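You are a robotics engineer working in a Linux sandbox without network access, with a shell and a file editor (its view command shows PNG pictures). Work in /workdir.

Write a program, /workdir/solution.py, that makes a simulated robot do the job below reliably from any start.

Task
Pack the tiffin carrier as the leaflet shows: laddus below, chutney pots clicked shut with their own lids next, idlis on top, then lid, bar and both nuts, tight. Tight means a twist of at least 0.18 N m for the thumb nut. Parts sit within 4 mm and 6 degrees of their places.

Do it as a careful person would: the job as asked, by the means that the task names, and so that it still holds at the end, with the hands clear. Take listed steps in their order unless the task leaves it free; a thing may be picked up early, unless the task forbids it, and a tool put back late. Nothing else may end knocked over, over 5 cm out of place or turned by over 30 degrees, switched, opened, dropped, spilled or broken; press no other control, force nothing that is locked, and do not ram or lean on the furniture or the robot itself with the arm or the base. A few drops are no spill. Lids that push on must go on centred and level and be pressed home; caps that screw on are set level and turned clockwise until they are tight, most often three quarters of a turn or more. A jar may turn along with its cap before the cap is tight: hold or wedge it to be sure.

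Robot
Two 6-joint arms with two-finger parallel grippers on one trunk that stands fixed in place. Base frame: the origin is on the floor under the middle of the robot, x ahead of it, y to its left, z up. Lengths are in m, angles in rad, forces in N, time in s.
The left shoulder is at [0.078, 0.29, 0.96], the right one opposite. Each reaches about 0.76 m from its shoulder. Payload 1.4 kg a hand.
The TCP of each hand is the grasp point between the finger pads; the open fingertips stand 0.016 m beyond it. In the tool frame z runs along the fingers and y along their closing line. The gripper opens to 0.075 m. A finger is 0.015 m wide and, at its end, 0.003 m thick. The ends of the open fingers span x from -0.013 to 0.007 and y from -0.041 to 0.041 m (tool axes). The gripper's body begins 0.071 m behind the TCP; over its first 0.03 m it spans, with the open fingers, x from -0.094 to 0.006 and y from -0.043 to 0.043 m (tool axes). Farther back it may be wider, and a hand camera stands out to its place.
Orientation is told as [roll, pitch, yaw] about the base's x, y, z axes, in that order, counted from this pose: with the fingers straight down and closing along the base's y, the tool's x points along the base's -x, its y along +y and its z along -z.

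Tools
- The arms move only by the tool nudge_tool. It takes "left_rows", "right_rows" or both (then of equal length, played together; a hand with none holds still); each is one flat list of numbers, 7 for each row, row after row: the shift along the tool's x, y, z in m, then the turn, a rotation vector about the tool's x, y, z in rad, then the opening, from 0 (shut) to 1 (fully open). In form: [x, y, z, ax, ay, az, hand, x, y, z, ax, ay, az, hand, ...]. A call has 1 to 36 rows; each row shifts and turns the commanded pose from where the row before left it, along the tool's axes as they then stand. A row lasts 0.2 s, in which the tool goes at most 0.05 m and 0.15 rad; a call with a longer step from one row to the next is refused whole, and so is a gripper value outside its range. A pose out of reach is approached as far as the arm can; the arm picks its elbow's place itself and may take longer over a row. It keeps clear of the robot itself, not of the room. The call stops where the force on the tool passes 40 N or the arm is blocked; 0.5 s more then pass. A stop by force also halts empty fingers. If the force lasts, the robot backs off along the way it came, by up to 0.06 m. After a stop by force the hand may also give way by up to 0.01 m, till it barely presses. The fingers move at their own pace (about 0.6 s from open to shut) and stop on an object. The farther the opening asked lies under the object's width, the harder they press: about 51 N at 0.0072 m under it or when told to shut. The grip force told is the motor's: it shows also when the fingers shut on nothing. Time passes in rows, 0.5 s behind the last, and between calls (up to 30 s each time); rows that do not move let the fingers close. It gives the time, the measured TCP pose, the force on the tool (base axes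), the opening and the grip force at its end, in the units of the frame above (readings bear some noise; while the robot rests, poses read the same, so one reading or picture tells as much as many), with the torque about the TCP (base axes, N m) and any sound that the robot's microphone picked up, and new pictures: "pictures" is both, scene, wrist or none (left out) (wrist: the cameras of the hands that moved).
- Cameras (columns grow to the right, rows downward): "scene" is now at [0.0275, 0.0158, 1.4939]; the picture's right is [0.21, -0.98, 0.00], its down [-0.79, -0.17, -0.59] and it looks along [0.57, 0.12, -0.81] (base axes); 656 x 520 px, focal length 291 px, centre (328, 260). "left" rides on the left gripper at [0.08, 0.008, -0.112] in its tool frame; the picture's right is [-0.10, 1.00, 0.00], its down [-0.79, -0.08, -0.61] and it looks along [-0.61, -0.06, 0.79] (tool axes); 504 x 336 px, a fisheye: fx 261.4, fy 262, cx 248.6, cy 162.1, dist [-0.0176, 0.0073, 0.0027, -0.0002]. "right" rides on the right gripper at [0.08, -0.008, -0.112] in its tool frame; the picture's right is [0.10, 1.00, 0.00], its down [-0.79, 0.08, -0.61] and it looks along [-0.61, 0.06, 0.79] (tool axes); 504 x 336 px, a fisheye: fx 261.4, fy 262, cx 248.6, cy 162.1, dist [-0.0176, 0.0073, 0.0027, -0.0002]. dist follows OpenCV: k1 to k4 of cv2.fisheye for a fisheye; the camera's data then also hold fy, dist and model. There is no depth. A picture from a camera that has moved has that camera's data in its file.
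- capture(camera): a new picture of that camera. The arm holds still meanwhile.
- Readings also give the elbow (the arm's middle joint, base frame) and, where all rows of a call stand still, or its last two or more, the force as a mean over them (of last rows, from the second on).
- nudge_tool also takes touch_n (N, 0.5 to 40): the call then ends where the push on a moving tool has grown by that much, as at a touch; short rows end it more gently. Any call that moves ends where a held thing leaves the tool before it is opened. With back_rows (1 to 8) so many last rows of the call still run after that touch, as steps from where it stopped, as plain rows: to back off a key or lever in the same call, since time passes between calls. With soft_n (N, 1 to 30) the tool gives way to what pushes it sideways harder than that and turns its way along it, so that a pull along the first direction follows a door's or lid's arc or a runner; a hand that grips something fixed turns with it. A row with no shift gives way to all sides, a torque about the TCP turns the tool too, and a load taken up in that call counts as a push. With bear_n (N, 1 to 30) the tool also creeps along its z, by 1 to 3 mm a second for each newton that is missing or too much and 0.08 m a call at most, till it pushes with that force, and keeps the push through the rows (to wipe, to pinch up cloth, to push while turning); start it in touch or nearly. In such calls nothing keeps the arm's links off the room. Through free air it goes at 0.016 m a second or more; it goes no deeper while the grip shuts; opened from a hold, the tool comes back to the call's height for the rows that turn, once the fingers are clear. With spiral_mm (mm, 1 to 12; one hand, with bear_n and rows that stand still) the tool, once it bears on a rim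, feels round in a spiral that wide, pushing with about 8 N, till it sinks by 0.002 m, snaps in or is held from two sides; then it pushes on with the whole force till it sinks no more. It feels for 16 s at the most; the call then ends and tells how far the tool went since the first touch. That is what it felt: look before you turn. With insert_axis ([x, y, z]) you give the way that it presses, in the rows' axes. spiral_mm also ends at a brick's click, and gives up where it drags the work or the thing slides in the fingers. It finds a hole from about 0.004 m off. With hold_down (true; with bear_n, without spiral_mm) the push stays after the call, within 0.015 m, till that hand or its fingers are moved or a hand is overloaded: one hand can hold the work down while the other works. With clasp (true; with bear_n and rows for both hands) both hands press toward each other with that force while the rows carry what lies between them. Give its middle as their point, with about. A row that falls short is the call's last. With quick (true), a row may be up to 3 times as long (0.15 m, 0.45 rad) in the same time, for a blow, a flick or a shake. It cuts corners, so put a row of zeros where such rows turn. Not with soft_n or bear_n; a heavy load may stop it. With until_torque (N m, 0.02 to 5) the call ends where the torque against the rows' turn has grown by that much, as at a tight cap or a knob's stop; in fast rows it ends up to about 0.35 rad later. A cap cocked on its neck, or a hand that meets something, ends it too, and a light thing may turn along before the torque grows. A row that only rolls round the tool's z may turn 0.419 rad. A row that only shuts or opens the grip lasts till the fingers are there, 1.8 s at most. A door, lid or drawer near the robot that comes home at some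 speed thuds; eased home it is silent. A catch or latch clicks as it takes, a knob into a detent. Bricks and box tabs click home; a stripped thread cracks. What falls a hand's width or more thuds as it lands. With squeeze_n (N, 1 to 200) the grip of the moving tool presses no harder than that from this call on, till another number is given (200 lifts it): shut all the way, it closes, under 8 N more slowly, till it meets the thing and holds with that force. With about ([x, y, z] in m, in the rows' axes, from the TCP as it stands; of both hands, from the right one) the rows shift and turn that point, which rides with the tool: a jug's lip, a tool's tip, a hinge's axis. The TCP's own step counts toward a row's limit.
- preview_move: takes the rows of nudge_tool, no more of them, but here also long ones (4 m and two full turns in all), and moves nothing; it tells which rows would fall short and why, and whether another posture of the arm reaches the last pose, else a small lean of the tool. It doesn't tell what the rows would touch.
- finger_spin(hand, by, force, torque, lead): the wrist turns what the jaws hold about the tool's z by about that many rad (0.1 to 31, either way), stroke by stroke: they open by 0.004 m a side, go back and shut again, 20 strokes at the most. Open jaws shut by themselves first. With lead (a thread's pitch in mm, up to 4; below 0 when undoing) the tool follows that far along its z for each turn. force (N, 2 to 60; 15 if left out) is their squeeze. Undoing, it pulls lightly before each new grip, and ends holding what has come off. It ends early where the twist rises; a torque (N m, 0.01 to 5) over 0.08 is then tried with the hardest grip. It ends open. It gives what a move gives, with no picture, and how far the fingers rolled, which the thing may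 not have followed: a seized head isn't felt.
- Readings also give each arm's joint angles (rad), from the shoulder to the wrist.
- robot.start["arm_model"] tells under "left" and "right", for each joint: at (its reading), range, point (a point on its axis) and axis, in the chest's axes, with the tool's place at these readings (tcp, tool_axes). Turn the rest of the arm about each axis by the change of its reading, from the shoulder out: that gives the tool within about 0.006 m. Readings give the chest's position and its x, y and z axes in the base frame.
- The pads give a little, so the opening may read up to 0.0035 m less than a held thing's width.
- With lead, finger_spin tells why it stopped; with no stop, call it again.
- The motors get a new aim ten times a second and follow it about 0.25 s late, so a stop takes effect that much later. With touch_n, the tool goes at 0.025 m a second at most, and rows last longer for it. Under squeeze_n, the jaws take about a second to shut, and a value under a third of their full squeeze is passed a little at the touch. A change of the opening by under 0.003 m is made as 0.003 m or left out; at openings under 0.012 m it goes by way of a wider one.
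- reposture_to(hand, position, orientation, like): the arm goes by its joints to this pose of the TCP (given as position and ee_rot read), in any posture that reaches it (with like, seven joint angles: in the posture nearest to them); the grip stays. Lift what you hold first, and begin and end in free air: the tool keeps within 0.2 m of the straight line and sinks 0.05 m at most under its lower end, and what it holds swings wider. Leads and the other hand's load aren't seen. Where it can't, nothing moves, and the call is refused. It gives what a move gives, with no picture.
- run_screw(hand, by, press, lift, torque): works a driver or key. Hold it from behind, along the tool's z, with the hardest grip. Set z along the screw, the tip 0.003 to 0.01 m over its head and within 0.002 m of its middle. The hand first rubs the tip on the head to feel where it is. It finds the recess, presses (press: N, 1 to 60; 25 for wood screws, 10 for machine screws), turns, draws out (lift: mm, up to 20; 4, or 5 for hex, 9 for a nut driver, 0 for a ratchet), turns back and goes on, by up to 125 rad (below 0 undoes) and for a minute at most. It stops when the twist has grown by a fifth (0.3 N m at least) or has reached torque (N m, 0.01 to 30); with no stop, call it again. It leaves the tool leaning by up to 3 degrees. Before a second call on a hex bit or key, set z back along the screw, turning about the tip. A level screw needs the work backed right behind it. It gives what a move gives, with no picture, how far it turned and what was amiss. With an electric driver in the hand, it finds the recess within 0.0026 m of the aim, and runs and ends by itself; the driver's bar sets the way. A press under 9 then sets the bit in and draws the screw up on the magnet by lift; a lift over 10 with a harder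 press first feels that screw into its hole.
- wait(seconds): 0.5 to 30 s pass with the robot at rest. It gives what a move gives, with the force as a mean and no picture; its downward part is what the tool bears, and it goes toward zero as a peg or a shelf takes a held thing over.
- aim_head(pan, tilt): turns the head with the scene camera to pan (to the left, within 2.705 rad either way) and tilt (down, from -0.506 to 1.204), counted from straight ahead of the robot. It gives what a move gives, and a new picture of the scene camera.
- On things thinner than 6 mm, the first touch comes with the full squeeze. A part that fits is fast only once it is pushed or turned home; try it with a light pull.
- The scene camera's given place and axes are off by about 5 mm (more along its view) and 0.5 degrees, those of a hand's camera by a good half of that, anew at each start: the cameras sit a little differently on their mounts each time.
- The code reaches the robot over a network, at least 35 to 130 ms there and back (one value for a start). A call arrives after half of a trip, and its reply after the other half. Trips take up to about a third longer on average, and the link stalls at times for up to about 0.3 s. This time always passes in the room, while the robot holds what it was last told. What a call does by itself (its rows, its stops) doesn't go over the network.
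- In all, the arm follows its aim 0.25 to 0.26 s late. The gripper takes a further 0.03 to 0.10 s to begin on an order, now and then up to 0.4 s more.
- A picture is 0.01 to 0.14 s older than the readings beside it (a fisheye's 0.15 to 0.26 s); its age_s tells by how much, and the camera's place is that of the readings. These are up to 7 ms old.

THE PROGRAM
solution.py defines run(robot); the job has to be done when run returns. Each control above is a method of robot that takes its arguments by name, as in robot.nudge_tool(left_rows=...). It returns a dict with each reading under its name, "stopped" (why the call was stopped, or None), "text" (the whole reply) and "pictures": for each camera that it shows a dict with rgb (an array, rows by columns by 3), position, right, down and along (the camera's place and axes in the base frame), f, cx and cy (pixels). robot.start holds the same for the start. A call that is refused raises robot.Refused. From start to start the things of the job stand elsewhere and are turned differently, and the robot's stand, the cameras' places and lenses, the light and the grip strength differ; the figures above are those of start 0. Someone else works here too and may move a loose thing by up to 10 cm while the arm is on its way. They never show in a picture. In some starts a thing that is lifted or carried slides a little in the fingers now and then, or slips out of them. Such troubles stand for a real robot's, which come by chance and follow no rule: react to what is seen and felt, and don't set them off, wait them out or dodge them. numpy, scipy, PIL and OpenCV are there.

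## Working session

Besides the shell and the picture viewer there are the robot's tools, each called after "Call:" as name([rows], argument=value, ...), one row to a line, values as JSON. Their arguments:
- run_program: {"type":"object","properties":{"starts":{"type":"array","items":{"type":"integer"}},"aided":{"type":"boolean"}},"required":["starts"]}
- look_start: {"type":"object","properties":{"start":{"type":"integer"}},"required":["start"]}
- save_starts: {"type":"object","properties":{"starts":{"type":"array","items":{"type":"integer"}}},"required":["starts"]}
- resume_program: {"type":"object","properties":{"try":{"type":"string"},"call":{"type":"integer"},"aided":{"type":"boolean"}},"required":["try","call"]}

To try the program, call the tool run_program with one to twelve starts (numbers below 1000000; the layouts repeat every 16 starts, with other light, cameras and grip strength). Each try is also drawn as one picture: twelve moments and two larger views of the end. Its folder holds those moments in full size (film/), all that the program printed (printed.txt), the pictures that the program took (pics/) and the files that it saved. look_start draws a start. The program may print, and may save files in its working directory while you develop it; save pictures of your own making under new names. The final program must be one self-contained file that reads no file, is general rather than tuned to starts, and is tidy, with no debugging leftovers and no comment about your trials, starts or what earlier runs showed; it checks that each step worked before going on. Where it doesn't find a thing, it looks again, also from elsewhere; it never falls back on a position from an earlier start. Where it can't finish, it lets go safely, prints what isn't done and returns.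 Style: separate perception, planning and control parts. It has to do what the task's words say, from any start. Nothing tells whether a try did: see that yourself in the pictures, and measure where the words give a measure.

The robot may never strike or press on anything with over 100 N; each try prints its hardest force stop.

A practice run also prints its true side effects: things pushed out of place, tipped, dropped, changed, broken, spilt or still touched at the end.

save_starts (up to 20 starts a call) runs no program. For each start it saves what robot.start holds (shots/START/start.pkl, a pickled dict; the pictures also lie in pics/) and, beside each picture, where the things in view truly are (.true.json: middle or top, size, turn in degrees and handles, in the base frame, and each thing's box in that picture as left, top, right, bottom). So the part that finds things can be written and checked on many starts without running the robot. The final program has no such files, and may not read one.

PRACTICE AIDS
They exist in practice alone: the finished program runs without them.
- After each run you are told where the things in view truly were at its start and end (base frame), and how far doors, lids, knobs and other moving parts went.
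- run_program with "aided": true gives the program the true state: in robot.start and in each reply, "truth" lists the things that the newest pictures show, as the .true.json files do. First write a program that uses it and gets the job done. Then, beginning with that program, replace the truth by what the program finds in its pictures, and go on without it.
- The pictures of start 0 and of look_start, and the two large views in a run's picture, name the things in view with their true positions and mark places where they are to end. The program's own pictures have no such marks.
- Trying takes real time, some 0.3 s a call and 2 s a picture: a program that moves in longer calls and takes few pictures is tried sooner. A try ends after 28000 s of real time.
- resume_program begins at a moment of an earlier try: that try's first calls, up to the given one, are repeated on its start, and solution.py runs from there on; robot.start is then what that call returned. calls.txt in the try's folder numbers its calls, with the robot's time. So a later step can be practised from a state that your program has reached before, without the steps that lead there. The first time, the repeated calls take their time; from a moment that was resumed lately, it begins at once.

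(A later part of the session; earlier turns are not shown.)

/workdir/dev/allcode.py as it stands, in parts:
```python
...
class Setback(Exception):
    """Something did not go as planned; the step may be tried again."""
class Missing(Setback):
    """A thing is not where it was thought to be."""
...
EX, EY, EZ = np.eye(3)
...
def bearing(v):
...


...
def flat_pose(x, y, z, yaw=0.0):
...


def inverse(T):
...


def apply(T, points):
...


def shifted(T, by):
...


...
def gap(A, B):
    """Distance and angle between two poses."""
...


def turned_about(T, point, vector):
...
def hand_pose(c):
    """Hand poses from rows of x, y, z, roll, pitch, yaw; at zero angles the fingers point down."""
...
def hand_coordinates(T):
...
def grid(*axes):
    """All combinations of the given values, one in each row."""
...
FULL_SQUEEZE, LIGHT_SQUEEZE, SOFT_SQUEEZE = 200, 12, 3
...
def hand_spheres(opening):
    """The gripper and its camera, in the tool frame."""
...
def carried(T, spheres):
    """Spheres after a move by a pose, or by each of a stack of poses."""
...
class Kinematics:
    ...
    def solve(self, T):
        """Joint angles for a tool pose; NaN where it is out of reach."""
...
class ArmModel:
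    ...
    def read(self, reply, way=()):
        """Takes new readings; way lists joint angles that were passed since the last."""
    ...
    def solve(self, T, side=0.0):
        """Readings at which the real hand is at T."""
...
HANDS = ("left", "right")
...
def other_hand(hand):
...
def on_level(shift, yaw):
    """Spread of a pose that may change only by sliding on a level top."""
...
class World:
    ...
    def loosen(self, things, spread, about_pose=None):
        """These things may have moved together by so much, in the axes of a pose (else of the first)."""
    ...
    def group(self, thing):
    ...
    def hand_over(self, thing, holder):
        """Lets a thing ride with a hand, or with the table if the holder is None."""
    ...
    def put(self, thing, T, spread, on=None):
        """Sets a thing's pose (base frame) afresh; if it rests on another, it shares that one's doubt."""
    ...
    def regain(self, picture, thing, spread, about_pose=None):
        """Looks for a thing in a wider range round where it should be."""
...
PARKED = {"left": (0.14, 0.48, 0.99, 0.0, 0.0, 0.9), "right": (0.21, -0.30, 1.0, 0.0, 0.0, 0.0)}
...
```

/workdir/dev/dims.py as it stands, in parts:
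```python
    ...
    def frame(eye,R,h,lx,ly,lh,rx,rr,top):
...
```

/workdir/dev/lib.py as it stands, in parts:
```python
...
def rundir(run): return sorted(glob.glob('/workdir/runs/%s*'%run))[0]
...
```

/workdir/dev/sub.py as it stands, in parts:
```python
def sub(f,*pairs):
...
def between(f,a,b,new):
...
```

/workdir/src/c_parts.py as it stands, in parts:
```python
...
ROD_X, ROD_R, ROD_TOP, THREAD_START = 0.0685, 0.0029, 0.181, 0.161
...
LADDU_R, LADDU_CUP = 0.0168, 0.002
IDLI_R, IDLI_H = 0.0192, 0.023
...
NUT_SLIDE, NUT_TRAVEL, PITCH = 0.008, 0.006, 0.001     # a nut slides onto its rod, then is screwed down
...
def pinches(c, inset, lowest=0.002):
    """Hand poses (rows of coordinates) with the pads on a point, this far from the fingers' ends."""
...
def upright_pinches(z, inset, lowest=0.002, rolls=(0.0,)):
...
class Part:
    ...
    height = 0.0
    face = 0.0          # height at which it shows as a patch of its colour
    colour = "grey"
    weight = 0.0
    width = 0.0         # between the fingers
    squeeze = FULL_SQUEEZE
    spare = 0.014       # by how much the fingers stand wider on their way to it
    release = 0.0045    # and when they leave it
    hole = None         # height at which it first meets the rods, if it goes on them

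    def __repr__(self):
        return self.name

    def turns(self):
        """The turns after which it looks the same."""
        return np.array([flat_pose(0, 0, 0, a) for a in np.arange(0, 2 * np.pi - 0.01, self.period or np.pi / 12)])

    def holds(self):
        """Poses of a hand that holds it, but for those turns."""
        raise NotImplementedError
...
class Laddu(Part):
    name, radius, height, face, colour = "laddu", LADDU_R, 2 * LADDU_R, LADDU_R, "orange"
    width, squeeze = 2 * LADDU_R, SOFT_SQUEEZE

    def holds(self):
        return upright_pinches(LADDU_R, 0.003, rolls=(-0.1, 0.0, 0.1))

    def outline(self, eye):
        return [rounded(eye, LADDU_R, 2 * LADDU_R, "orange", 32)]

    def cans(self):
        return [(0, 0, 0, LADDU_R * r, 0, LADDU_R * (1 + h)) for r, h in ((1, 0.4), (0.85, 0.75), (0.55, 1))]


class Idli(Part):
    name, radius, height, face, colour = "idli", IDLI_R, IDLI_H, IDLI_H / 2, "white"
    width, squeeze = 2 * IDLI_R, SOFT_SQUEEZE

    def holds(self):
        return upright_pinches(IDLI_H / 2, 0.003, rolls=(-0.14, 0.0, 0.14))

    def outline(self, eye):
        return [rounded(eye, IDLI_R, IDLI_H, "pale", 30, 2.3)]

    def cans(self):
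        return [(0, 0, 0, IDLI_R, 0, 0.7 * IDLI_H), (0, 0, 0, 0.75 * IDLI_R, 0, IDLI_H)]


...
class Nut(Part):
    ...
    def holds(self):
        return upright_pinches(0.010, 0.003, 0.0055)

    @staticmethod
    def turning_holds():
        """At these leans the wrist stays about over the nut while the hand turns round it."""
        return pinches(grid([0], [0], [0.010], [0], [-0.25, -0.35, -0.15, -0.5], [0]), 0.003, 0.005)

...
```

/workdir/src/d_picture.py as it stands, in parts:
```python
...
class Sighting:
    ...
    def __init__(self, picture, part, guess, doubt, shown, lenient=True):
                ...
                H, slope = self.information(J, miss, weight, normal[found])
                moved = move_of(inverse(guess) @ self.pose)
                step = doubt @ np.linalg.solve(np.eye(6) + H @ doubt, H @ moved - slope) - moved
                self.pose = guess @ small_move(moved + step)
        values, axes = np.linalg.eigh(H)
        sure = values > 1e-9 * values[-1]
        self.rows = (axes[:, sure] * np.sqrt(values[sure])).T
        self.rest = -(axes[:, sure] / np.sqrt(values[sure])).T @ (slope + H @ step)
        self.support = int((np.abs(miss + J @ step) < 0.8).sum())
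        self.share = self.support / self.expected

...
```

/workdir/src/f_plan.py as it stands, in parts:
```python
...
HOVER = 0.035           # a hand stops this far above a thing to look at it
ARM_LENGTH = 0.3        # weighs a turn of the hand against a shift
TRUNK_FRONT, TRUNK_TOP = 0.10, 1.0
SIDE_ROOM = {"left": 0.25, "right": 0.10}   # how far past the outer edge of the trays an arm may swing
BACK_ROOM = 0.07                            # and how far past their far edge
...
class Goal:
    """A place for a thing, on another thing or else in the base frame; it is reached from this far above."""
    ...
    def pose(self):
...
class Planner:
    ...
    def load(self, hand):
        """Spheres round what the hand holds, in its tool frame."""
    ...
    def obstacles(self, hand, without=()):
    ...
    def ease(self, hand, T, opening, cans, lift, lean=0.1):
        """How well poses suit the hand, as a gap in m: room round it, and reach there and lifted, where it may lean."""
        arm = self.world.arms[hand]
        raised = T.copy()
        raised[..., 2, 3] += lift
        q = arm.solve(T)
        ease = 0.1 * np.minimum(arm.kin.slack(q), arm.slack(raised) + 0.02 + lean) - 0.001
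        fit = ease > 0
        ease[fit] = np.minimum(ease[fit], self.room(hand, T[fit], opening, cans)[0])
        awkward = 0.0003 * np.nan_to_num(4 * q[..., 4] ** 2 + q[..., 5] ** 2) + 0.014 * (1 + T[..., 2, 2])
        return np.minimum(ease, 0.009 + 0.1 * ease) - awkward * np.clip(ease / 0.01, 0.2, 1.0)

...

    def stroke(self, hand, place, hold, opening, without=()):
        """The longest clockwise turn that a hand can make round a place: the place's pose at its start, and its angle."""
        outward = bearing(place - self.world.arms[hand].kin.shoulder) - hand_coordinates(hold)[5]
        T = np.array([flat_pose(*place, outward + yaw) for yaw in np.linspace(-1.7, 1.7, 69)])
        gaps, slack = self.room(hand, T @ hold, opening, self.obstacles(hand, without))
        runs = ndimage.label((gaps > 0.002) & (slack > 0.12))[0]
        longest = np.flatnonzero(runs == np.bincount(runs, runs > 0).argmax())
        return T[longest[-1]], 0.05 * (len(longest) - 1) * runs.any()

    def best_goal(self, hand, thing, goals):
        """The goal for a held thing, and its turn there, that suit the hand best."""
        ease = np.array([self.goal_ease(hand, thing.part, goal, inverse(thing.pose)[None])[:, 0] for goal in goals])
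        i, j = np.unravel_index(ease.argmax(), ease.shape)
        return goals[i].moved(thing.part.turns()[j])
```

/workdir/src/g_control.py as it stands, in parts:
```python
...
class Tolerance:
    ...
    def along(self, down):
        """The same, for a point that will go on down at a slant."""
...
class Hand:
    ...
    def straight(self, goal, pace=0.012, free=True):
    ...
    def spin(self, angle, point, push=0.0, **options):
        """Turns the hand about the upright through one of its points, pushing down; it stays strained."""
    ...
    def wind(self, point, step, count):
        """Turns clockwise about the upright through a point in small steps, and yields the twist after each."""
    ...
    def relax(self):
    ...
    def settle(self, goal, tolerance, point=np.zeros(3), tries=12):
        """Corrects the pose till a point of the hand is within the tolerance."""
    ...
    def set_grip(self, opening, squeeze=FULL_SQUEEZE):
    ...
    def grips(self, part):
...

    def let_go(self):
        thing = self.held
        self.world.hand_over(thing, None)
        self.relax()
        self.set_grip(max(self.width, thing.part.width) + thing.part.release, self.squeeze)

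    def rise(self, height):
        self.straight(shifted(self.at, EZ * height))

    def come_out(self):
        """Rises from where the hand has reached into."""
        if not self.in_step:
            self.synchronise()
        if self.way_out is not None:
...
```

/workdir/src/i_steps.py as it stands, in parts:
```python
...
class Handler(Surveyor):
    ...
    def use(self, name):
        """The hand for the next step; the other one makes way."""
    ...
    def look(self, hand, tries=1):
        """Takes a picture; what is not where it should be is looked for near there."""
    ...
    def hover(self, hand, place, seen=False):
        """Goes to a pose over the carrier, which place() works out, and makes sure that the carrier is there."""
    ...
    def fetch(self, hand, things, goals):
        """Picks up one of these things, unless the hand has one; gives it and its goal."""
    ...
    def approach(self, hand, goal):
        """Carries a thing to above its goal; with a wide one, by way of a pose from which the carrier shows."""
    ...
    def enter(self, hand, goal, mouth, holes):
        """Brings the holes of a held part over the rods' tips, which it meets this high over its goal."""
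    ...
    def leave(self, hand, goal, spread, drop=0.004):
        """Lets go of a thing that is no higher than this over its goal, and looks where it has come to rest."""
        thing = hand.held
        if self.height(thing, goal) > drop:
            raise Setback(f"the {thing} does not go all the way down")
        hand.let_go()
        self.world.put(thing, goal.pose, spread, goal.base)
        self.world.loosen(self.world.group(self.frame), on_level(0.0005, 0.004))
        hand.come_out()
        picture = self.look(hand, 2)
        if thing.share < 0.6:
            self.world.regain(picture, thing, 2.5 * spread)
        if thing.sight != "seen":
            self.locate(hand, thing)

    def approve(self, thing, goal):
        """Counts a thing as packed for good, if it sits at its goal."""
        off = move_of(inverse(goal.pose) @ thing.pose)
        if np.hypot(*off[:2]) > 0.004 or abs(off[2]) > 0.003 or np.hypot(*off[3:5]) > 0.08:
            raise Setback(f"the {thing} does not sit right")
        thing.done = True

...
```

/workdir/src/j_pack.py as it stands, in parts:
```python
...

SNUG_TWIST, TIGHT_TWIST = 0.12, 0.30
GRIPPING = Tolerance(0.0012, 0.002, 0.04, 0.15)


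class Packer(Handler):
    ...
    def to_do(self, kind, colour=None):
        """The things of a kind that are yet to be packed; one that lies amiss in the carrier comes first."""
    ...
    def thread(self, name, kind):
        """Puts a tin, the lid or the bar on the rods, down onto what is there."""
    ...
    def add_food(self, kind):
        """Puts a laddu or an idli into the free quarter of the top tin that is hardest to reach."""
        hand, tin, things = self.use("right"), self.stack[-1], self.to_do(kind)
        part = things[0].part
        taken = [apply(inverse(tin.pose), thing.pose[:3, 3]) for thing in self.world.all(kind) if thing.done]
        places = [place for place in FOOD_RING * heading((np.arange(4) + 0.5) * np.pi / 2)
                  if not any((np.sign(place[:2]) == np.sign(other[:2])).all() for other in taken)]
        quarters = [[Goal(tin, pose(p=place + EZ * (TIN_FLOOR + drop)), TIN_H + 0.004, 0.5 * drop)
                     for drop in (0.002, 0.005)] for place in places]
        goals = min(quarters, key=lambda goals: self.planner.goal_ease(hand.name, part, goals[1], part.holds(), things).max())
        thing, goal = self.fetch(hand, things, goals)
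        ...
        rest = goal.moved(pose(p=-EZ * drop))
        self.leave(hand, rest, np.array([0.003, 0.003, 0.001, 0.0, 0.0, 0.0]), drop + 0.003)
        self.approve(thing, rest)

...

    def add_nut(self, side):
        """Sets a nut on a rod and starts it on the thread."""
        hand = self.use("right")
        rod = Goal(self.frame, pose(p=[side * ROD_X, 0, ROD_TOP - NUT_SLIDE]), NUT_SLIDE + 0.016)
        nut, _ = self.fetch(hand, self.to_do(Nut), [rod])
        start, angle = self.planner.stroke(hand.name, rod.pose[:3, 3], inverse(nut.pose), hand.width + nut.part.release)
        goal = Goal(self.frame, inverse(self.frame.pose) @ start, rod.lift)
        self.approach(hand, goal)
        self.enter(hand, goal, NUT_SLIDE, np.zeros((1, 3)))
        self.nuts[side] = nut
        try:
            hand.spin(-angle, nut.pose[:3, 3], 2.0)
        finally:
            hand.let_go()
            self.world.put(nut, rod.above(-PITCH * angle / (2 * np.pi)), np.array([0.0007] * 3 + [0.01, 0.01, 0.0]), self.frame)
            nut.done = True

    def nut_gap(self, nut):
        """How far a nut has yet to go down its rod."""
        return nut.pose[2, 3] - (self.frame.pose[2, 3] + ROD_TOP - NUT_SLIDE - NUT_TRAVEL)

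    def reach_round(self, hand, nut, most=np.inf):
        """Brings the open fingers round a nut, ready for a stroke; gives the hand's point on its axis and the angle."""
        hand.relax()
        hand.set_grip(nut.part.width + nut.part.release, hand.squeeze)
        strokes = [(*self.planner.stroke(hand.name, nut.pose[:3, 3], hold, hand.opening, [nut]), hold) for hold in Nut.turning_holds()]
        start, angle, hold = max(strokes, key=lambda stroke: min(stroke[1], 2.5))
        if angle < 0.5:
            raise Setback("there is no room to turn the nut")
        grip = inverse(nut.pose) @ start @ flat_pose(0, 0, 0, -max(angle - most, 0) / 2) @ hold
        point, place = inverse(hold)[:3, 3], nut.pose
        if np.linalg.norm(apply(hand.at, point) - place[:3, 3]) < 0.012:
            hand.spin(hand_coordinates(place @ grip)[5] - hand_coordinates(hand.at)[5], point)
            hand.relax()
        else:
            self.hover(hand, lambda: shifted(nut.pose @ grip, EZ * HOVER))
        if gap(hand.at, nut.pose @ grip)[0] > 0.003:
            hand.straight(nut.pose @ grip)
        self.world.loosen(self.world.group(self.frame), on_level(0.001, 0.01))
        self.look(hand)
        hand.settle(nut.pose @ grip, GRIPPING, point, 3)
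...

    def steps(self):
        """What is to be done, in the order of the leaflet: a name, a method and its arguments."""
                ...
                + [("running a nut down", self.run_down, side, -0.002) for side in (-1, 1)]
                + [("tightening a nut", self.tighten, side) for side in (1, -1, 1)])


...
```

```bash
cd /workdir && cat dev/nutoff.py dev/rz.py dev/tz.py dev/ov.py dev/ev.py; grep -n "STEP\|CHECKPOINT" runs/022_start2/log.txt | tail -24
```

```text
exec(open('/workdir/dev/lib.py').read())
import re
for run in sys.argv[1:]:
    lines = open(rundir(run) + '/log.txt').read().split('\n'); on = False; dips = []
    for i, l in enumerate(lines):
        if 'STEP 22' in l: on = True
        if 'STEP 24' in l: on = False
        m = re.match(r'\[(\d+)\]\s+settle (\w+).*-> \[(.*)\]', l)
        if on and m and 'move' in lines[i + 1] and 'look' in lines[i + 2] and re.search(r'w 2[45]', lines[i + 1]):
            z = float(re.search(r'\[[^\]]* (\d+)\.\] err', lines[i + 1]).group(1))
            if 925 < z < 948: dips.append(int(m.group(1)) + 2)
    out = []
    for n, cam, _, w in stream(rundir(run) + '/snaps.pkl'):
        if n in dips:
            nut = [t for t in w.all(Nut) if t.holder][0]; N = w.where(nut)[:3, 3]; F = w.all(Frame)[0].pose
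            rod = min(apply(F, [[ROD_X, 0, ROD_TOP], [-ROD_X, 0, ROD_TOP]]), key=lambda p: np.linalg.norm((p - N)[:2])); c = hand_coordinates(w.arms['right'].tool()); d = (N - rod) * 1e3
            out.append('%s%d(%.1f,%.1f,%.1f)' % ('*' if d[2] < -4 else '', n, d @ heading(c[5]), d @ heading(c[5] + np.pi / 2), d[2]) + (' tilt %.2f lean %.2f\n   ' % (c[4], lean_of(w.where(nut))) if d[2] < -4 else ''))
    print(run, ' '.join(out))
# usage: rz.py cols half size run:call...  zoom at the rod tip nearest to the hand; raw if half<0
exec(open('/workdir/dev/oz.py').read().split("if __name__")[0])
ims=[]; cols,half,size=[float(a) for a in sys.argv[1:4]]
for spec in sys.argv[4:]:
    run,*ns=spec.split(':'); ns=list(map(int,ns)); S=snaps(run,ns)
    for n in ns:
        cam,shot,w=S[n]; p=w.develop(cam,shot); w.observe(p,2)
        tip=min(apply(w.all(Frame)[0].pose,[[ROD_X,0,.178],[-ROD_X,0,.178]]),key=lambda q:np.linalg.norm(q-w.arms[cam].tool()[:3,3]))
        im=zoom_at(w,p,tip,abs(half)/1e3,int(size),dots=half>0); cv2.putText(im,'%s %d'%(run[-1],n),(5,18),0,.55,(0,255,255),2); ims.append(im)
tile(ims,int(cols))
# usage: tz.py cols half size name run:call:call  zoom on a thing (name substring), raw if half<0
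exec(open('/workdir/dev/oz.py').read().split("if __name__")[0])
ims=[]; cols,half,size=[float(a) for a in sys.argv[1:4]]
for spec in sys.argv[5:]:
    run,*ns=spec.split(':'); ns=list(map(int,ns)); S=snaps(run,ns)
    for n in ns:
        cam,shot,w=S[n]; p=w.develop(cam,shot); w.observe(p,2)
        ts=[t for t in w.things if sys.argv[4].rstrip('$') in t.part.name and (not sys.argv[4].endswith('$') or t.part.name.endswith(sys.argv[4][:-1]))]
        t=min(ts,key=lambda t:np.linalg.norm(w.where(t)[:3,3]-w.arms[cam].tool()[:3,3]))
        im=zoom_at(w,p,apply(w.where(t),EZ*t.part.face),abs(half)/1e3,int(size),dots=half>0); cv2.putText(im,'%d'%n,(5,18),0,.55,(0,255,255),2); ims.append(im)
tile(ims,int(cols))
# usage: ov.py scale cols run:call ...   overlay of the belief after the look
exec(open('/workdir/dev/lib.py').read())
ims=[]
for spec in sys.argv[3:]:
    run,*ns=spec.split(':'); ns=list(map(int,ns)); S=snaps(run,ns)
    for n in ns:
        cam,shot,w=S[n]; p=w.develop(cam,shot); w.observe(p,2); im=overlay(w,p,2)
        im=cv2.resize(im,(int(504*float(sys.argv[1])),int(336*float(sys.argv[1]))),interpolation=cv2.INTER_AREA); cv2.putText(im,'%s %d'%(run,n),(5,18),0,.55,(0,255,255),2); ims.append(im)
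tile(ims,int(sys.argv[2]))
# usage: ev.py runs  -> share statistics of small things by situation, with the present code
exec(open('/workdir/dev/lib.py').read())
import collections,os
def load(runs):
    out=[]
    for run in runs:
        f='/tmp/ev_%s.pkl'%run
        if not os.path.exists(f):
            S=snaps(run); T={n:r.get('truth') for n,_,_,r in stream(rundir(run)+'/calls.pkl') if r.get('truth')}
            pickle.dump([(run,n,cam,shot,pickle.dumps(w),T.get(n,[])) for n,(cam,shot,w) in S.items() if cam=='right' and n>100],open(f,'wb'))
        out+=pickle.load(open(f,'rb'))
    return out
def evaluate(data,kinds):
    st=collections.defaultdict(list)
    for run,n,cam,shot,w,T in data:
        w=pickle.loads(w); tool=w.arms[cam].tool()[:3,3]
        ts=[t for t in w.things if isinstance(t.part,kinds) and not t.covered and np.linalg.norm(w.where(t)[:3,3]-tool)<.1]
        if not ts: continue
        p=w.develop(cam,shot)
        for t in sorted(w.things,key=lambda t:-t.part.radius):
            if t.part.radius>.05 and not t.covered: w.track(p,t)
        for t in ts:
            a=w.where(t)[:3,3]; t.sight='unseen'; w.track(p,t,2)
            if t.sight=='unseen' and t.share==0 and not w.shown(p,t.part,w.where(t),[t]).any(): continue
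            k=('held-hi' if a[2]>.79 else 'held-lo') if t.holder else 'packed' if t.packed else 'loose'
            st[t.part.name,k].append((t.share,t.sight=='missed',t.sight=='seen',np.linalg.norm(w.where(t)[:3,3]-a)*1e3,run,n))
    for k,v in sorted(st.items()):
        a=np.array([x[:4] for x in v]); print('%-14s %-8s n%3d share %.2f missed %.2f seen %.2f shift %.1f max %.1f'%(*k,len(a),*a.mean(0),a[:,3].max()),[(x[4][-1],x[5]) for x in v if x[1]][:3])
if __name__=='__main__': evaluate(load(sys.argv[2:]),eval(sys.argv[1]))
463:[391] STEP 17 idli 2
487:[412] CHECKPOINT 17
489:[412] STEP 18 idli 3
519:[439] CHECKPOINT 18
521:[439] STEP 19 idli 4
545:[459] CHECKPOINT 19
547:[459] STEP 20 the lid
592:[499] CHECKPOINT 20
594:[499] STEP 21 the bar
623:[524] CHECKPOINT 21
625:[524] STEP 22 putting on a nut
699:[630] CHECKPOINT 22
701:[630] STEP 23 putting on a nut
775:[736] CHECKPOINT 23
777:[736] STEP 24 running a nut down
784:[744] CHECKPOINT 24
786:[744] STEP 25 running a nut down
796:[755] CHECKPOINT 25
798:[755] STEP 26 tightening a nut
876:[852] CHECKPOINT 26
878:[852] STEP 27 tightening a nut
904:[886] CHECKPOINT 27
906:[886] STEP 28 tightening a nut
916:[904] CHECKPOINT 28
```

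```bash
cd /workdir && python3 dev/nutoff.py 022_start2 022_start3 022_start5 022_start7 022_start8 2>&1 | cut -c1-600; sed -n 625,660p runs/022_start3/log.txt | cut -c1-220; cat dev/oz.py
```

```text
022_start2 *539(0.2,0.6,-7.9) tilt -0.50 lean 0.03
    *652(0.2,0.6,-7.0) tilt -0.50 lean 0.03
   
022_start3 549(0.4,0.6,-0.8) 555(0.0,0.4,-0.5) *562(1.7,-0.5,-8.0) tilt -0.39 lean 0.03
    *651(0.5,-0.9,-8.0) tilt -0.40 lean 0.02
   
022_start5 *594(0.4,0.2,-4.9) tilt -0.50 lean 0.03
    690(-0.1,0.4,-3.8) 697(0.4,0.2,-1.8) 706(1.3,0.9,-1.4) 714(-1.3,1.6,-0.4) 720(-1.3,-1.0,-0.5) *726(1.3,-0.6,-8.3) tilt -0.49 lean 0.03
   
022_start7 525(-0.1,0.4,-1.6) 531(-0.2,0.2,-1.4) 544(1.0,-1.2,-1.4) 553(1.8,0.8,-1.8) 561(-0.9,1.4,-2.0) 568(-1.6,-0.6,-2.3) 585(3.9,0.0,-3.7) 591(0.8,3.5,-2.6) 605(-3.0,-2.0,-2.2) 611(-0.8,-3.6,-1.7) 621(-0.4,0.6,-2.2) 632(-0.3,-0.2,-2.0) 648(1.2,-8.7,-2.2) 659(1.9,0.4,-1.9) 666(-1.6,-2.9,-2.1) 680(-1.8,-2.4,1.0) 688(2.9,-6.3,-1.8) 701(0.4,-3.8,-1.7) 709(-4.0,-4.0,-1.7) 719(-0.9,-4.5,-0.8) 763(0.0,2.4,-1.4) 777(0.2,0.3,-1.3) 793(2.1,-0.1,-1.8) 803(1.0,3.0,-1.5) 814(-1.6,2.3,-2.0) 822(-1.1,-1.4,-1.7) 834(3.2,0.9,-2.3) 843(-0.5,4.4,-2.0) 852(-3.5,-1.2,-1.3) 859(0.4,-3.2,-1.3) 869(0.4,0.2,-1.9) 
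    1026(1.0,2.8,3.1) *1037(0.2,0.4,-4.4) tilt 0.01 lean 0.01
    1044(-3.2,-1.9,7.0) 1056(-1.4,1.0,-1.0) 1066(0.0,1.4,-0.1) 1081(1.3,-1.4,0.9) *1095(1.3,2.4,-7.2) tilt -0.00 lean 0.01
    1102(-5.7,2.4,-2.2) 1109(-9.9,2.2,1.2) 1116(-9.7,0.4,0.9) 1123(-11.0,4.1,3.8) 1132(0.0,-0.1,9.7) *1140(-1.2,-0.7,-5.3) tilt -0.30 lean 0.04
   
022_start8 683(0.4,0.5,-1.3) *690(1.2,-0.4,-8.1) tilt -0.39 lean 0.02
    809(-0.1,-0.4,0.1) 815(-0.0,0.0,-1.2) 822(1.3,-2.5,-0.8) 827(1.7,1.2,-1.0) 832(-1.4,1.1,-2.1) 837(-1.1,-0.9,-2.8) 847(3.6,0.6,-1.6) 853(-0.4,4.0,-1.7) 858(-3.5,0.0,-1.7) 868(-0.1,-3.4,-1.9) 876(0.4,-0.1,-2.6) 882(-0.1,0.8,-2.1) 889(1.1,-0.4,-2.6) 895(1.9,1.7,-2.1) 903(-1.3,2.0,-1.9) *909(-0.4,-1.1,-8.6) tilt -0.40 lean 0.02
   
[521]   move r 8 [365. -56. 965.] err [0.8 0.6 2.3] 0.5deg dq [ 0. -5. -2. -3.  1. -0.] bend 1.24 F [0.2, 1.0, -2.1] w 48.5
[522] look r cam 0.2mm 0.05deg tra:100 bar:79(0.1,0.3) lid:64
[523]   move r 5 [364. -56. 948.] err [0.1 0.3 0.6] 0.5deg dq [-1. -6.  7. -9. -4. -2.] bend 1.36 F [-1.8, -1.1, -1.7] w 48.5
[524] look r cam 0.3mm 0.07deg tra:100 fra:69 bar:75(0.1,0.2) lid:59
[525]      pulse [ 0.   4.3  0.   0.   3.8 -3.1] got [ 0.3  1.4 -0.4 -0.   0.5 -2.6]
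[525]   settle True 1 pulses [ 0.3 -0.9 -1.6 -5.7  2.4  1.5] -> [ 0.2 -0.8 -1.2 -4.3  2.4 -0.9]
[526]   move r 4 [364. -55. 941.] err [0.3 1.4 4.4] 0.4deg dq [  1.  -4. -11.   9.  -2.   1.] bend 1.38 F [0.1, -0.2, 1.4] w 48.5
[526]   LEAVE bar [ 0.7 -1.4  1.5 -6.6 -1.5  0.9]
[529]   move r 9 [364. -55. 987.] err [-0.6 -0.3  2.4] 0.5deg dq [  0. -11.   7.  -5.   1.   1.] bend 1.22 F [0.5, 0.8, 0.0] w 62.5
[530] look r cam 0.9mm 0.11deg tra:100 tra:100 fra:65 bar:72(2.0,0.8)
[530]   APPROVE bar [  0.6  -2.3   0.5 -13.2   1.5  -1. ] 0.72
[530] CHECKPOINT 21
[530] TRUE frame [372. -52.] 132.0| tin(-1,-1,z9,y0) tin(-1,-1,z54,y0) tin(-1,1,z99,y0) lid(-1,1,z144,y1) laddu(20,19,z13,t4) idli(-23,25,z105) laddu(25,-26,z13,t4) idli(-24,-22,z105) laddu(-25,-22,z12,t8) idli(26,-21,z1
[530] STEP 22 putting on a nut
[531]   move r 22 [ 593. -377.  803.] err [2.5 1.2 1.3] 0.4deg dq [  2.   7. -18.   7.  -2.  -3.] bend 0.68 F [1.4, 0.0, -0.2] w 39.5
[532] look r cam 0.3mm 0.10deg tra:100 nut:92 nut:100
[533]   move r 7 [ 591. -378.  768.] err [ 0.2 -0.3 -0. ] 0.3deg dq [-1.  1. -1. -0. -1.  4.] bend 0.75 F [-4.9, 1.0, -1.4] w 39.5
[533]   settle True 0 pulses [-0.1  0.3 -0.9 -2.4  0.3  4.7] -> [-0.1  0.3 -0.9 -2.4  0.3  4.7]
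[534] look r cam 0.7mm 0.08deg tra:100 nut:98 nut:98
[536]   move r 7 [ 591. -378.  805.] err [ 0.3 -0.3  1.4] 0.1deg dq [-0. -1. -4.  3.  1.  0.] bend 0.69 F [4.5, -1.0, 0.1] w 24.0
[537] look r cam 0.3mm 0.05deg tra:100 nut:72(0.5,0.3) nut:100
[539]   move r 38 [327.  -6. 964.] err [ 1.2 -0.2  2.5] 0.9deg dq [ -2. -12.   9. -12.   1.   6.] bend 0.93 F [-6.2, -5.6, -4.0] w 24.0
[540] look r cam 0.6mm 0.11deg tra:100 bar:72 nut:62(0.1,0.2) lid:96
[541]      pulse [ 2.8  4.4  3.8  4.6  0.  -4. ] got [ 3.5  3.   1.7  2.4  0.1 -5.1]
[541]   settle True 1 pulses [-2.4 -0.6 -2.5 -8.9  8.2  7.7] -> [-0.7 -1.  -0.9 -5.6  4.5 -0.4]
[542]   move r 5 [325.  -6. 949.] err [-0.5 -0.1 -0.5] 0.1deg dq [ 0. -1.  3. -1. -1. -1.] bend 0.99 F [0.7, 0.2, -0.5] w 24.0
[543] look r cam 0.2mm 0.05deg tra:100 bar:77 nut:59(0.2,0.2) lid:100
[544]      pulse [ 0.   1.8 -3.6  0.   2.4 -8. ] got [ 0.5  0.7 -1.3  1.4  3.1 -7.5]
[545]      pulse [ 0.   0.  -2.   0.   0.  -8.7] got [ -0.7  -1.1 -10.4  -1.8   1.2 -11.9]
[546]      pulse [ 0.   4.9  4.   3.2 -1.9 15.3] got [ 0.   1.  10.8  0.6 -0.7 15.3]
[547]      pulse [  0.    0.   -1.5   0.    0.  -11.2] got [ -0.9  -1.2   0.4  -0.5   0.1 -10.4]
[547]   settle True 4 pulses [ 1.2  0.6  0.2 -1.4 -5.3 -1.6] -> [  0.1   0.4  -0.   -3.9   1.6 -15.2]
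[548]   move r 8 [325.  -6. 944.] err [-0.6  0.9  7.8] 1.1deg dq [  2. -21.   0.   0.  -2.   1.] bend 0.99 F [-0.7, -0.1, 0.4] w 24.0
[549] look r cam 0.4mm 0.04deg tra:96 bar:77 nut:55(0.1,0.2) lid:100
[550]   move r 8 [326.  -5. 958.] err [0.7 0.1 0.7] 0.3deg dq [-1. -2. -0. -2. -1. -2.] bend 0.99 F [2.6, 2.5, 1.4] w 24.0
[551]   move r 5 [326.  -6. 951.] err [ 0.3 -0.6  1.8] 0.3deg dq [-3. -6.  2.  0. -2. -4.] bend 0.99 F [0.0, -0.3, -1.0] w 24.0
# usage: oz.py cols half(mm at the point) size run:call,call:what   zoom on rod tips (raw left, overlay dots)
exec(open('/workdir/dev/lib.py').read())
def zoom_at(w,p,P,half,size,things=None,dots=True):
    C=inverse(w.camera(p)); c=p.pixel(apply(C,P)); h=half*p.focal[0]/np.linalg.norm(apply(C,P)); s=size/(2*h)
    im=(255*(np.clip(p.rgb[...,::-1],0,255)/255.)**.7).astype(np.uint8)
    im=cv2.warpAffine(im,np.array([[s,0,size/2-s*c[0]],[0,s,size/2-s*c[1]]]),(size,size),flags=cv2.INTER_CUBIC)
    for t in (things or w.things) if dots else []:
        if t.covered: continue
        T=w.where(t); sh=w.shown(p,t.part,T,[t]); T=C@T; X=joined(t.part.outline(inverse(T)[:3,3]))[0][sh]
        for a in p.pixel(apply(T,X)): cv2.circle(im,tuple(np.round(((a-c)*s+size/2)*16).astype(int)),20,(0,255,255) if isinstance(t.part,Frame) else (0,255,0),-1,cv2.LINE_AA,shift=4)
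    return cv2.rotate(im,cv2.ROTATE_180) if p.camera!='scene' else im
if __name__=='__main__':
  ims=[]
  for spec in sys.argv[4:]:
    run,*ns=spec.split(':'); ns=list(map(int,ns)); S=snaps(run,ns)
    for n in ns:
        cam,shot,w=S[n]; p=w.develop(cam,shot); w.observe(p,2)
        for s in (1,-1):
            im=zoom_at(w,p,apply(w.all(Frame)[0].pose,[s*ROD_X,0,ROD_TOP-.004]),float(sys.argv[2])/1e3,int(sys.argv[3])); cv2.putText(im,'%d'%n,(5,18),0,.55,(0,255,255),2); ims.append(im)
  tile(ims,int(sys.argv[1]))
```

```bash
cd /workdir && python3 dev/rz.py 4 22 330 022_start3:540:543:549:562 022_start8:807:809:822:909 022_start5:690:697:720:726 2>&1 | tail -3; grep -n "look" runs/022_start8/log.txt | awk -F'[][]' '$2>795 && $2<812' | cut -c1-150
```

```text
    cam,shot,w=S[n]; p=w.develop(cam,shot); w.observe(p,2)
               ~^^^
KeyError: 807
896:[796] look r cam 0.3mm 0.05deg tra:79 nut:80
898:[799] look r cam 0.4mm 0.02deg tra:86 nut:93(0.6,0.8)
900:[801] look r cam 0.4mm 0.09deg tra:100 fra!0 nut:100 nut:97(0.4,0.2) lid:62
903:[803] look r cam 0.2mm 0.03deg tra:100 bar:51(3.8,0.7) nut:100(0.2,0.0)
910:[809] look r cam 0.2mm 0.07deg tra:100 nut:97(0.1,0.1) lid:64
```

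```bash
cd /workdir && python3 dev/rz.py 4 22 330 022_start3:540:543:549:562 022_start8:801:803:822:909 022_start5:690:697:720:726 2>&1 | tail -3
```

```text
(no output)
```

View /workdir/dev/v.png

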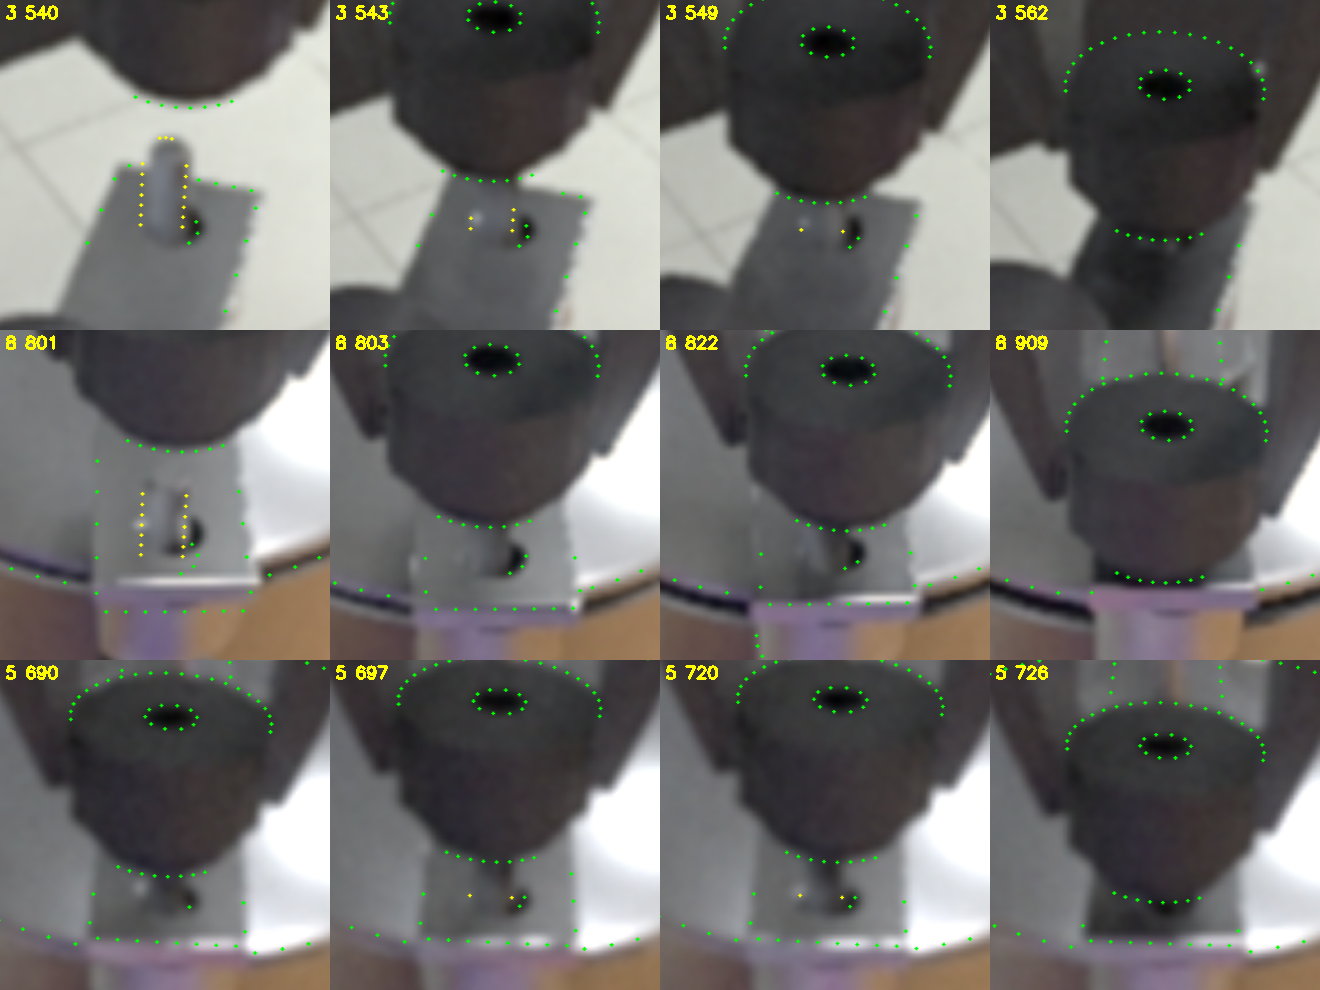

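```bash
cd /workdir && cp -r src /tmp/src_022 && cat > /tmp/e1.py <<'EOF'
import sys; sys.path.insert(0,'/workdir/dev')
from sub import *
# ---- 1. food ----
sub('f_plan.py', '''        ease[fit] = np.minimum(ease[fit], self.room(hand, T[fit], opening, cans)[0])
''', '''        ease[fit] = np.minimum(ease[fit], self.room(hand, T[fit], opening, cans)[0])
        ease[~fit] -= 0.01
''')
sub('c_parts.py', '''    width, squeeze = 2 * LADDU_R, SOFT_SQUEEZE
''', '''    width, squeeze, drops = 2 * LADDU_R, SOFT_SQUEEZE, (0.001, 0.004)
''', '''    width, squeeze = 2 * IDLI_R, SOFT_SQUEEZE
''', '''    width, squeeze, drops = 2 * IDLI_R, SOFT_SQUEEZE, (0.005, 0.008)
''', '''    hole = None         # height at which it first meets the rods, if it goes on them
''', '''    hole = None         # height at which it first meets the rods, if it goes on them
    drops = (0.0,)      # heights over its place from which it may be let go
    play = 0.004        # how far from its place it may be seen
''', '''        return upright_pinches(0.010, 0.003, 0.0055)
''', '''        return pinches(grid([0], [0], [0.010], [0], [-0.4, -0.5, -0.6], [0]), 0.003, 0.0055)
''', '''[-0.25, -0.35, -0.15, -0.5], [0]), 0.003, 0.005)''', '''[-0.25, -0.35, -0.15, -0.5, -0.6], [0]), 0.003, 0.005)''')
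sub('c_parts.py', 'width, squeeze, drops = 2 * LADDU_R, SOFT_SQUEEZE, (0.001, 0.004)', 'width, squeeze, drops, play = 2 * LADDU_R, SOFT_SQUEEZE, (0.001, 0.004), 0.007',
    'width, squeeze, drops = 2 * IDLI_R, SOFT_SQUEEZE, (0.005, 0.008)', 'width, squeeze, drops, play = 2 * IDLI_R, SOFT_SQUEEZE, (0.005, 0.008), 0.007')
sub('g_control.py', '''    def let_go(self):
        thing = self.held
        self.world.hand_over(thing, None)
        self.relax()
        self.set_grip(max(self.width, thing.part.width) + thing.part.release, self.squeeze)
''', '''    def let_go(self):
        """Opens the fingers; where they are hemmed in, a little higher up, so that they do not wedge."""
        thing = self.held
        opening = max(self.width, thing.part.width) + thing.part.release
        self.world.hand_over(thing, None)
        self.relax()
        for _ in range(4):
            self.set_grip(opening, self.squeeze)
            if self.width > opening - 0.0007:
                return
            self.set_grip(min(self.width - 0.001, opening - 0.003), self.squeeze)
            self.rise(0.004)
''')
sub('j_pack.py', 'for drop in (0.002, 0.005)] for place', 'for drop in part.drops] for place',
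    'np.array([0.003, 0.003, 0.001, 0.0, 0.0, 0.0]), drop + 0.003)', 'np.array([0.0015, 0.0015, 0.001, 0.0, 0.0, 0.0]), drop + 0.003)')
sub('i_steps.py', '''        if thing.share < 0.6:
            self.world.regain(picture, thing, 2.5 * spread)
''', '''        if thing.sight != "seen":
            self.world.regain(picture, thing, 2.5 * spread)
''', '''        if np.hypot(*off[:2]) > 0.004 or abs(off[2]) > 0.003 or np.hypot(*off[3:5]) > 0.08:''',
'''        if np.hypot(*off[:2]) > thing.part.play or abs(off[2]) > 0.75 * thing.part.play or np.hypot(*off[3:5]) > 0.08:''')
sub('d_picture.py', '''        self.support = int((np.abs(miss + J @ step) < 0.8).sum())
''', '''        miss = miss + J @ step
        self.support = int((np.abs(miss - np.clip(np.median(miss), -0.6, 0.6)) < 0.8).sum())
''')
# ---- nuts ----
between('f_plan.py', '    def stroke(self', '    def best_goal(self', '''    def holds_round(self, hand, nut, opening):
        """For each lean of the hand: its holds on a nut, turned step by step, and at which of them it has room."""
        place, cans = nut.pose[:3, 3], self.obstacles(hand, [nut])
        outward = bearing(place - self.world.arms[hand].kin.shoulder)
        turns = np.array([flat_pose(*place, outward + yaw) for yaw in np.arange(-1.7, 1.71, STROKE_STEP)])
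        for hold in nut.part.turning_holds():
            gaps, slack = self.room(hand, turns @ hold, opening, cans)
            yield inverse(nut.pose) @ turns @ hold, (gaps > 0.002) & (slack > 0.12)

    def stroke(self, hand, nut, opening, most):
        """The hold from which a hand can turn a nut clockwise the farthest, and by what angle."""
        strokes = []
        for holds, fit in self.holds_round(hand, nut, opening):
            runs = ndimage.label(fit)[0]
            longest = np.flatnonzero(runs == np.bincount(runs, fit).argmax())
            steps = min(len(longest) - 1, round(most / STROKE_STEP)) * fit.any()
            strokes.append((holds[longest[(len(longest) + steps) // 2]], steps * STROKE_STEP))
        hold, angle = max(strokes, key=lambda stroke: min(stroke[1], 2.5))
        if angle < 0.4:
            raise Setback(f"the {hand} hand has no room to turn the nut")
        return hold, angle

    def steadying_hold(self, hand, nut, opening, away_from):
        """The hold on a nut that leaves the most room over another place."""
        holds = np.vstack([holds[fit] for holds, fit in self.holds_round(hand, nut, opening)])
        if len(holds) == 0:
            raise Setback(f"the {hand} hand has no room to hold the nut")
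        spheres = carried(nut.pose @ holds, hand_spheres(opening))
        room = (np.linalg.norm(spheres[..., :2] - away_from[:2], axis=-1) - spheres[..., 3]).min(-1)
        return holds[(room + 0.05 * np.minimum(self.world.arms[hand].slack(nut.pose @ holds), 0.3)).argmax()]

''')
sub('f_plan.py', 'TRUNK_FRONT, TRUNK_TOP = 0.10, 1.0\n', 'STROKE_STEP = 0.05\nTRUNK_FRONT, TRUNK_TOP = 0.10, 1.0\n')
between('j_pack.py', '    def add_nut(self', '    def steps(self', '''    def add_nut(self, side):
        """Sets a nut on a rod, where it slides down to the thread."""
        hand = self.use("right")
        rod = Goal(self.frame, pose(p=[side * ROD_X, 0, ROD_TOP - NUT_SLIDE]), NUT_SLIDE + 0.016)
        nut, goal = self.fetch(hand, self.to_do(Nut), [rod])
        self.approach(hand, goal)
        self.enter(hand, goal, NUT_SLIDE, np.zeros((1, 3)))
        self.nuts[side] = nut
        hand.let_go()
        self.world.put(nut, goal.pose, np.array([0.001, 0.001, 0.001, 0.01, 0.01, 0.0]), self.frame)
        nut.done = True

    def nut_gap(self, nut):
        """How far a nut has yet to go down its rod."""
        return nut.pose[2, 3] - (self.frame.pose[2, 3] + ROD_TOP - NUT_SLIDE - NUT_TRAVEL)

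    def reach_round(self, hand, nut, hold):
        """Brings the open fingers round a nut; gives the point of the hand that lies on its axis."""
        point = inverse(hold)[:3, 3]
        hand.relax()
        hand.set_grip(NUT_OPENING, hand.squeeze)
        if np.linalg.norm(apply(hand.at, point) - nut.pose[:3, 3]) < 0.012:
            hand.spin(hand_coordinates(nut.pose @ hold)[5] - hand_coordinates(hand.at)[5], point)
            hand.relax()
        else:
            self.hover(hand, lambda: shifted(nut.pose @ hold, EZ * HOVER))
        distance, angle = gap(hand.at, nut.pose @ hold)
        if distance > 0.003 or angle > 0.07:
            hand.straight(nut.pose @ hold)
        self.world.loosen(self.world.group(self.frame), on_level(0.001, 0.01))
        self.look(hand)
        hand.settle(nut.pose @ hold, GRIPPING, point, 3)
        return point

    def pinch_nut(self, hand, nut, squeeze):
        hand.set_grip(0.0, squeeze)
        if not hand.grips(nut.part):
            raise Missing(nut)

    def run_down(self, side, spare):
        """Turns a nut, stroke by stroke, till it bears on the bar or is only a spare distance short of it."""
        if side not in self.nuts or not self.nuts[side].done:
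            self.add_nut(side)
        hand, nut, stops, turned = self.use("right"), self.nuts[side], 0, 0.0
        while self.nut_gap(nut) > spare:
            if turned > 10 * 2 * np.pi:
                raise Setback("the nut does not go down its rod")
            hold, angle = self.planner.stroke(hand.name, nut, NUT_OPENING, np.pi)
            point = self.reach_round(hand, nut, hold)
            self.pinch_nut(hand, nut, LIGHT_SQUEEZE)
            turned += max(angle, 1.5)
            try:
                hand.spin(-angle, point, 3.0, until_torque=SNUG_TWIST)
            except Stopped:
                stops += 1
                if self.nut_gap(nut) < 0.0015 * stops:
                    return
            else:
                nut.pose, stops = shifted(nut.pose, -EZ * PITCH * angle / (2 * np.pi)), 0
            self.world.loosen([nut], np.array([0, 0, 0.0002, 0, 0, 0]))

    def tighten(self, name):
        """One hand turns the nut on its side till the twist, beyond that of the empty hand, is well over
        what is asked. The other hand holds the other nut, so that the carrier does not turn along."""
        nuts = dict(zip(HANDS, sorted(self.nuts.values(), key=lambda nut: -nut.pose[1, 3])))
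        hand, nut = self.hands[name], nuts[name]
        helper, handle = self.hands[other_hand(name)], nuts[other_hand(name)]
        if hand.way_out is None:
            self.use(helper.name)
        elif helper.way_out is None:
            self.use(helper.name)
        self.reach_round(helper, handle, self.planner.steadying_hold(helper.name, handle, NUT_OPENING, nut.pose[:3, 3]))
        self.pinch_nut(helper, handle, FULL_SQUEEZE)
        self.busy = hand
        for _ in range(10):
            hold, angle = self.planner.stroke(name, nut, NUT_OPENING, 1.4)
            point = self.reach_round(hand, nut, hold)
            idle = max(list(hand.wind(point, WIND_STEP, 4))[1:])
            hand.relax()
            self.pinch_nut(hand, nut, FULL_SQUEEZE)
            for twist in hand.wind(point, WIND_STEP, int(angle / WIND_STEP) - 4):
                print("twist %.2f %.2f" % (twist, idle), "%.3f" % hand_coordinates(hand.at)[5])
                if twist - idle > TIGHT_TWIST:
                    hand.relax()
                    hand.set_grip(NUT_OPENING)
                    return
        raise Setback("the nut does not get tight")

''')
sub('j_pack.py', '''        if hand.way_out is None:
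            self.use(helper.name)
        elif helper.way_out is None:
            self.use(helper.name)
''', '''        if helper.way_out is None:
            self.use(helper.name)
''', 'SNUG_TWIST, TIGHT_TWIST = 0.12, 0.30\n', 'SNUG_TWIST, TIGHT_TWIST = 0.12, 0.30\nWIND_STEP = 0.025\nNUT_OPENING = Nut.width + Nut.release\n',
 '''[("tightening a nut", self.tighten, side) for side in (1, -1, 1)])''', '''[(f"tightening the {name} nut", self.tighten, name) for name in ("right", "left", "right")])''')
EOF
python3 /tmp/e1.py && ./build.sh dev steps && cat > /tmp/t1.py <<'EOF'
exec(open('/workdir/dev/lib.py').read())
NO=Nut.width+Nut.release
for run in ['022_start2','022_start3','022_start5','022_start7','022_start8']:
    fs=sorted(glob.glob(rundir(run)+'/ck_*.pkl')); 
    for f in fs[::-1]:
        n,c,tag,job=pickle.load(open(f,'rb'))
        if len(job.nuts)==2: break
    w,P=job.world,job.planner
    nuts=dict(zip(HANDS,sorted(job.nuts.values(),key=lambda n:-n.pose[1,3])))
    print(run,tag,[n.pose[:3,3] for n in nuts.values()])
    for name in ('right','left'):
        o=other_hand(name)
        if name=='right': w.arms['right'].q=w.arms['right'].solve(hand_pose(PARKED['right']))
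        h=P.steadying_hold(o,nuts[o],NO,nuts[name].pose[:3,3]); T=nuts[o].pose@h; w.arms[o].q=w.arms[o].solve(T); w.arms[o].opening=.025
        out=lambda hand,T: hand_coordinates(T)[5]-bearing(T[:3,3]-w.arms[hand].kin.shoulder)
        print('  hold',o,'tilt %.2f yaw %.2f slack %.2f'%(hand_coordinates(T)[4],out(o,T),w.arms[o].slack(T)),'runs',[int(f.sum())*.05 for _,f in P.holds_round(name,nuts[name],NO)].__repr__()[:0],np.array([f.sum()*.05 for _,f in P.holds_round(name,nuts[name],NO)]))
        h,a=P.stroke(name,nuts[name],NO,1.4); T=nuts[name].pose@h
        print('  turn',name,'tilt %.2f yaw %.2f angle %.2f slack %.2f'%(hand_coordinates(T)[4],out(name,T),a,w.arms[name].slack(T)))
        w.arms[name].q=w.arms[name].solve(turned_about(T,nuts[name].pose[:3,3],-EZ*a/2))
EOF
python3 /tmp/t1.py
```

```text
022_start2 28 [array([0.43, 0.09, 0.91]), array([ 0.38, -0.04,  0.91])]
  hold left tilt -0.60 yaw -1.37 slack 0.27 runs  [3.45 3.45 3.45 3.25 3.15]
  turn right tilt -0.25 yaw 0.71 angle 1.40 slack 0.27
  hold right tilt -0.60 yaw 0.56 slack 0.42 runs  [2.9  2.9  2.85 2.95 2.95]
  turn left tilt -0.25 yaw 0.45 angle 1.40 slack 0.27
022_start3 28 [array([ 0.32, -0.  ,  0.91]), array([ 0.41, -0.1 ,  0.91])]
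  hold left tilt -0.60 yaw 0.05 slack 0.48 runs  [2.45 2.4  2.45 2.45 2.4 ]
  turn right tilt -0.25 yaw 1.21 angle 1.40 slack 0.26
  hold right tilt -0.60 yaw 1.37 slack 0.28 runs  [3.45 3.45 3.45 3.4  3.25]
  turn left tilt -0.25 yaw 0.71 angle 1.40 slack 0.31
022_start5 28 [array([0.33, 0.  , 0.91]), array([ 0.41, -0.11,  0.91])]
  hold left tilt -0.60 yaw -0.15 slack 0.46 runs  [2.55 2.6  2.6  2.65 2.65]
  turn right tilt -0.25 yaw 1.16 angle 1.40 slack 0.30
  hold right tilt -0.60 yaw 1.47 slack 0.28 runs  [3.45 3.45 3.45 3.25 3.15]
  turn left tilt -0.25 yaw 0.71 angle 1.40 slack 0.29
022_start7 28 [array([0.31, 0.07, 0.91]), array([ 0.42, -0.02,  0.91])]
  hold left tilt -0.60 yaw 0.05 slack 0.55 runs  [2.45 2.45 2.45 2.45 2.5 ]
  turn right tilt -0.25 yaw 1.21 angle 1.40 slack 0.17
  hold right tilt -0.50 yaw 0.20 slack 0.35 runs  [3.45 3.45 2.4  3.45 3.4 ]
  turn left tilt -0.25 yaw 0.71 angle 1.40 slack 0.41
022_start8 24 [array([0.32, 0.02, 0.91]), array([ 0.41, -0.08,  0.91])]
  hold left tilt -0.60 yaw 0.00 slack 0.50 runs  [2.45 2.5  2.45 2.55 2.5 ]
  turn right tilt -0.25 yaw 1.21 angle 1.40 slack 0.25
  hold right tilt -0.60 yaw 1.47 slack 0.25 runs  [3.45 3.45 3.45 3.45 3.35]
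  turn left tilt -0.25 yaw 0.71 angle 1.40 slack 0.35
```

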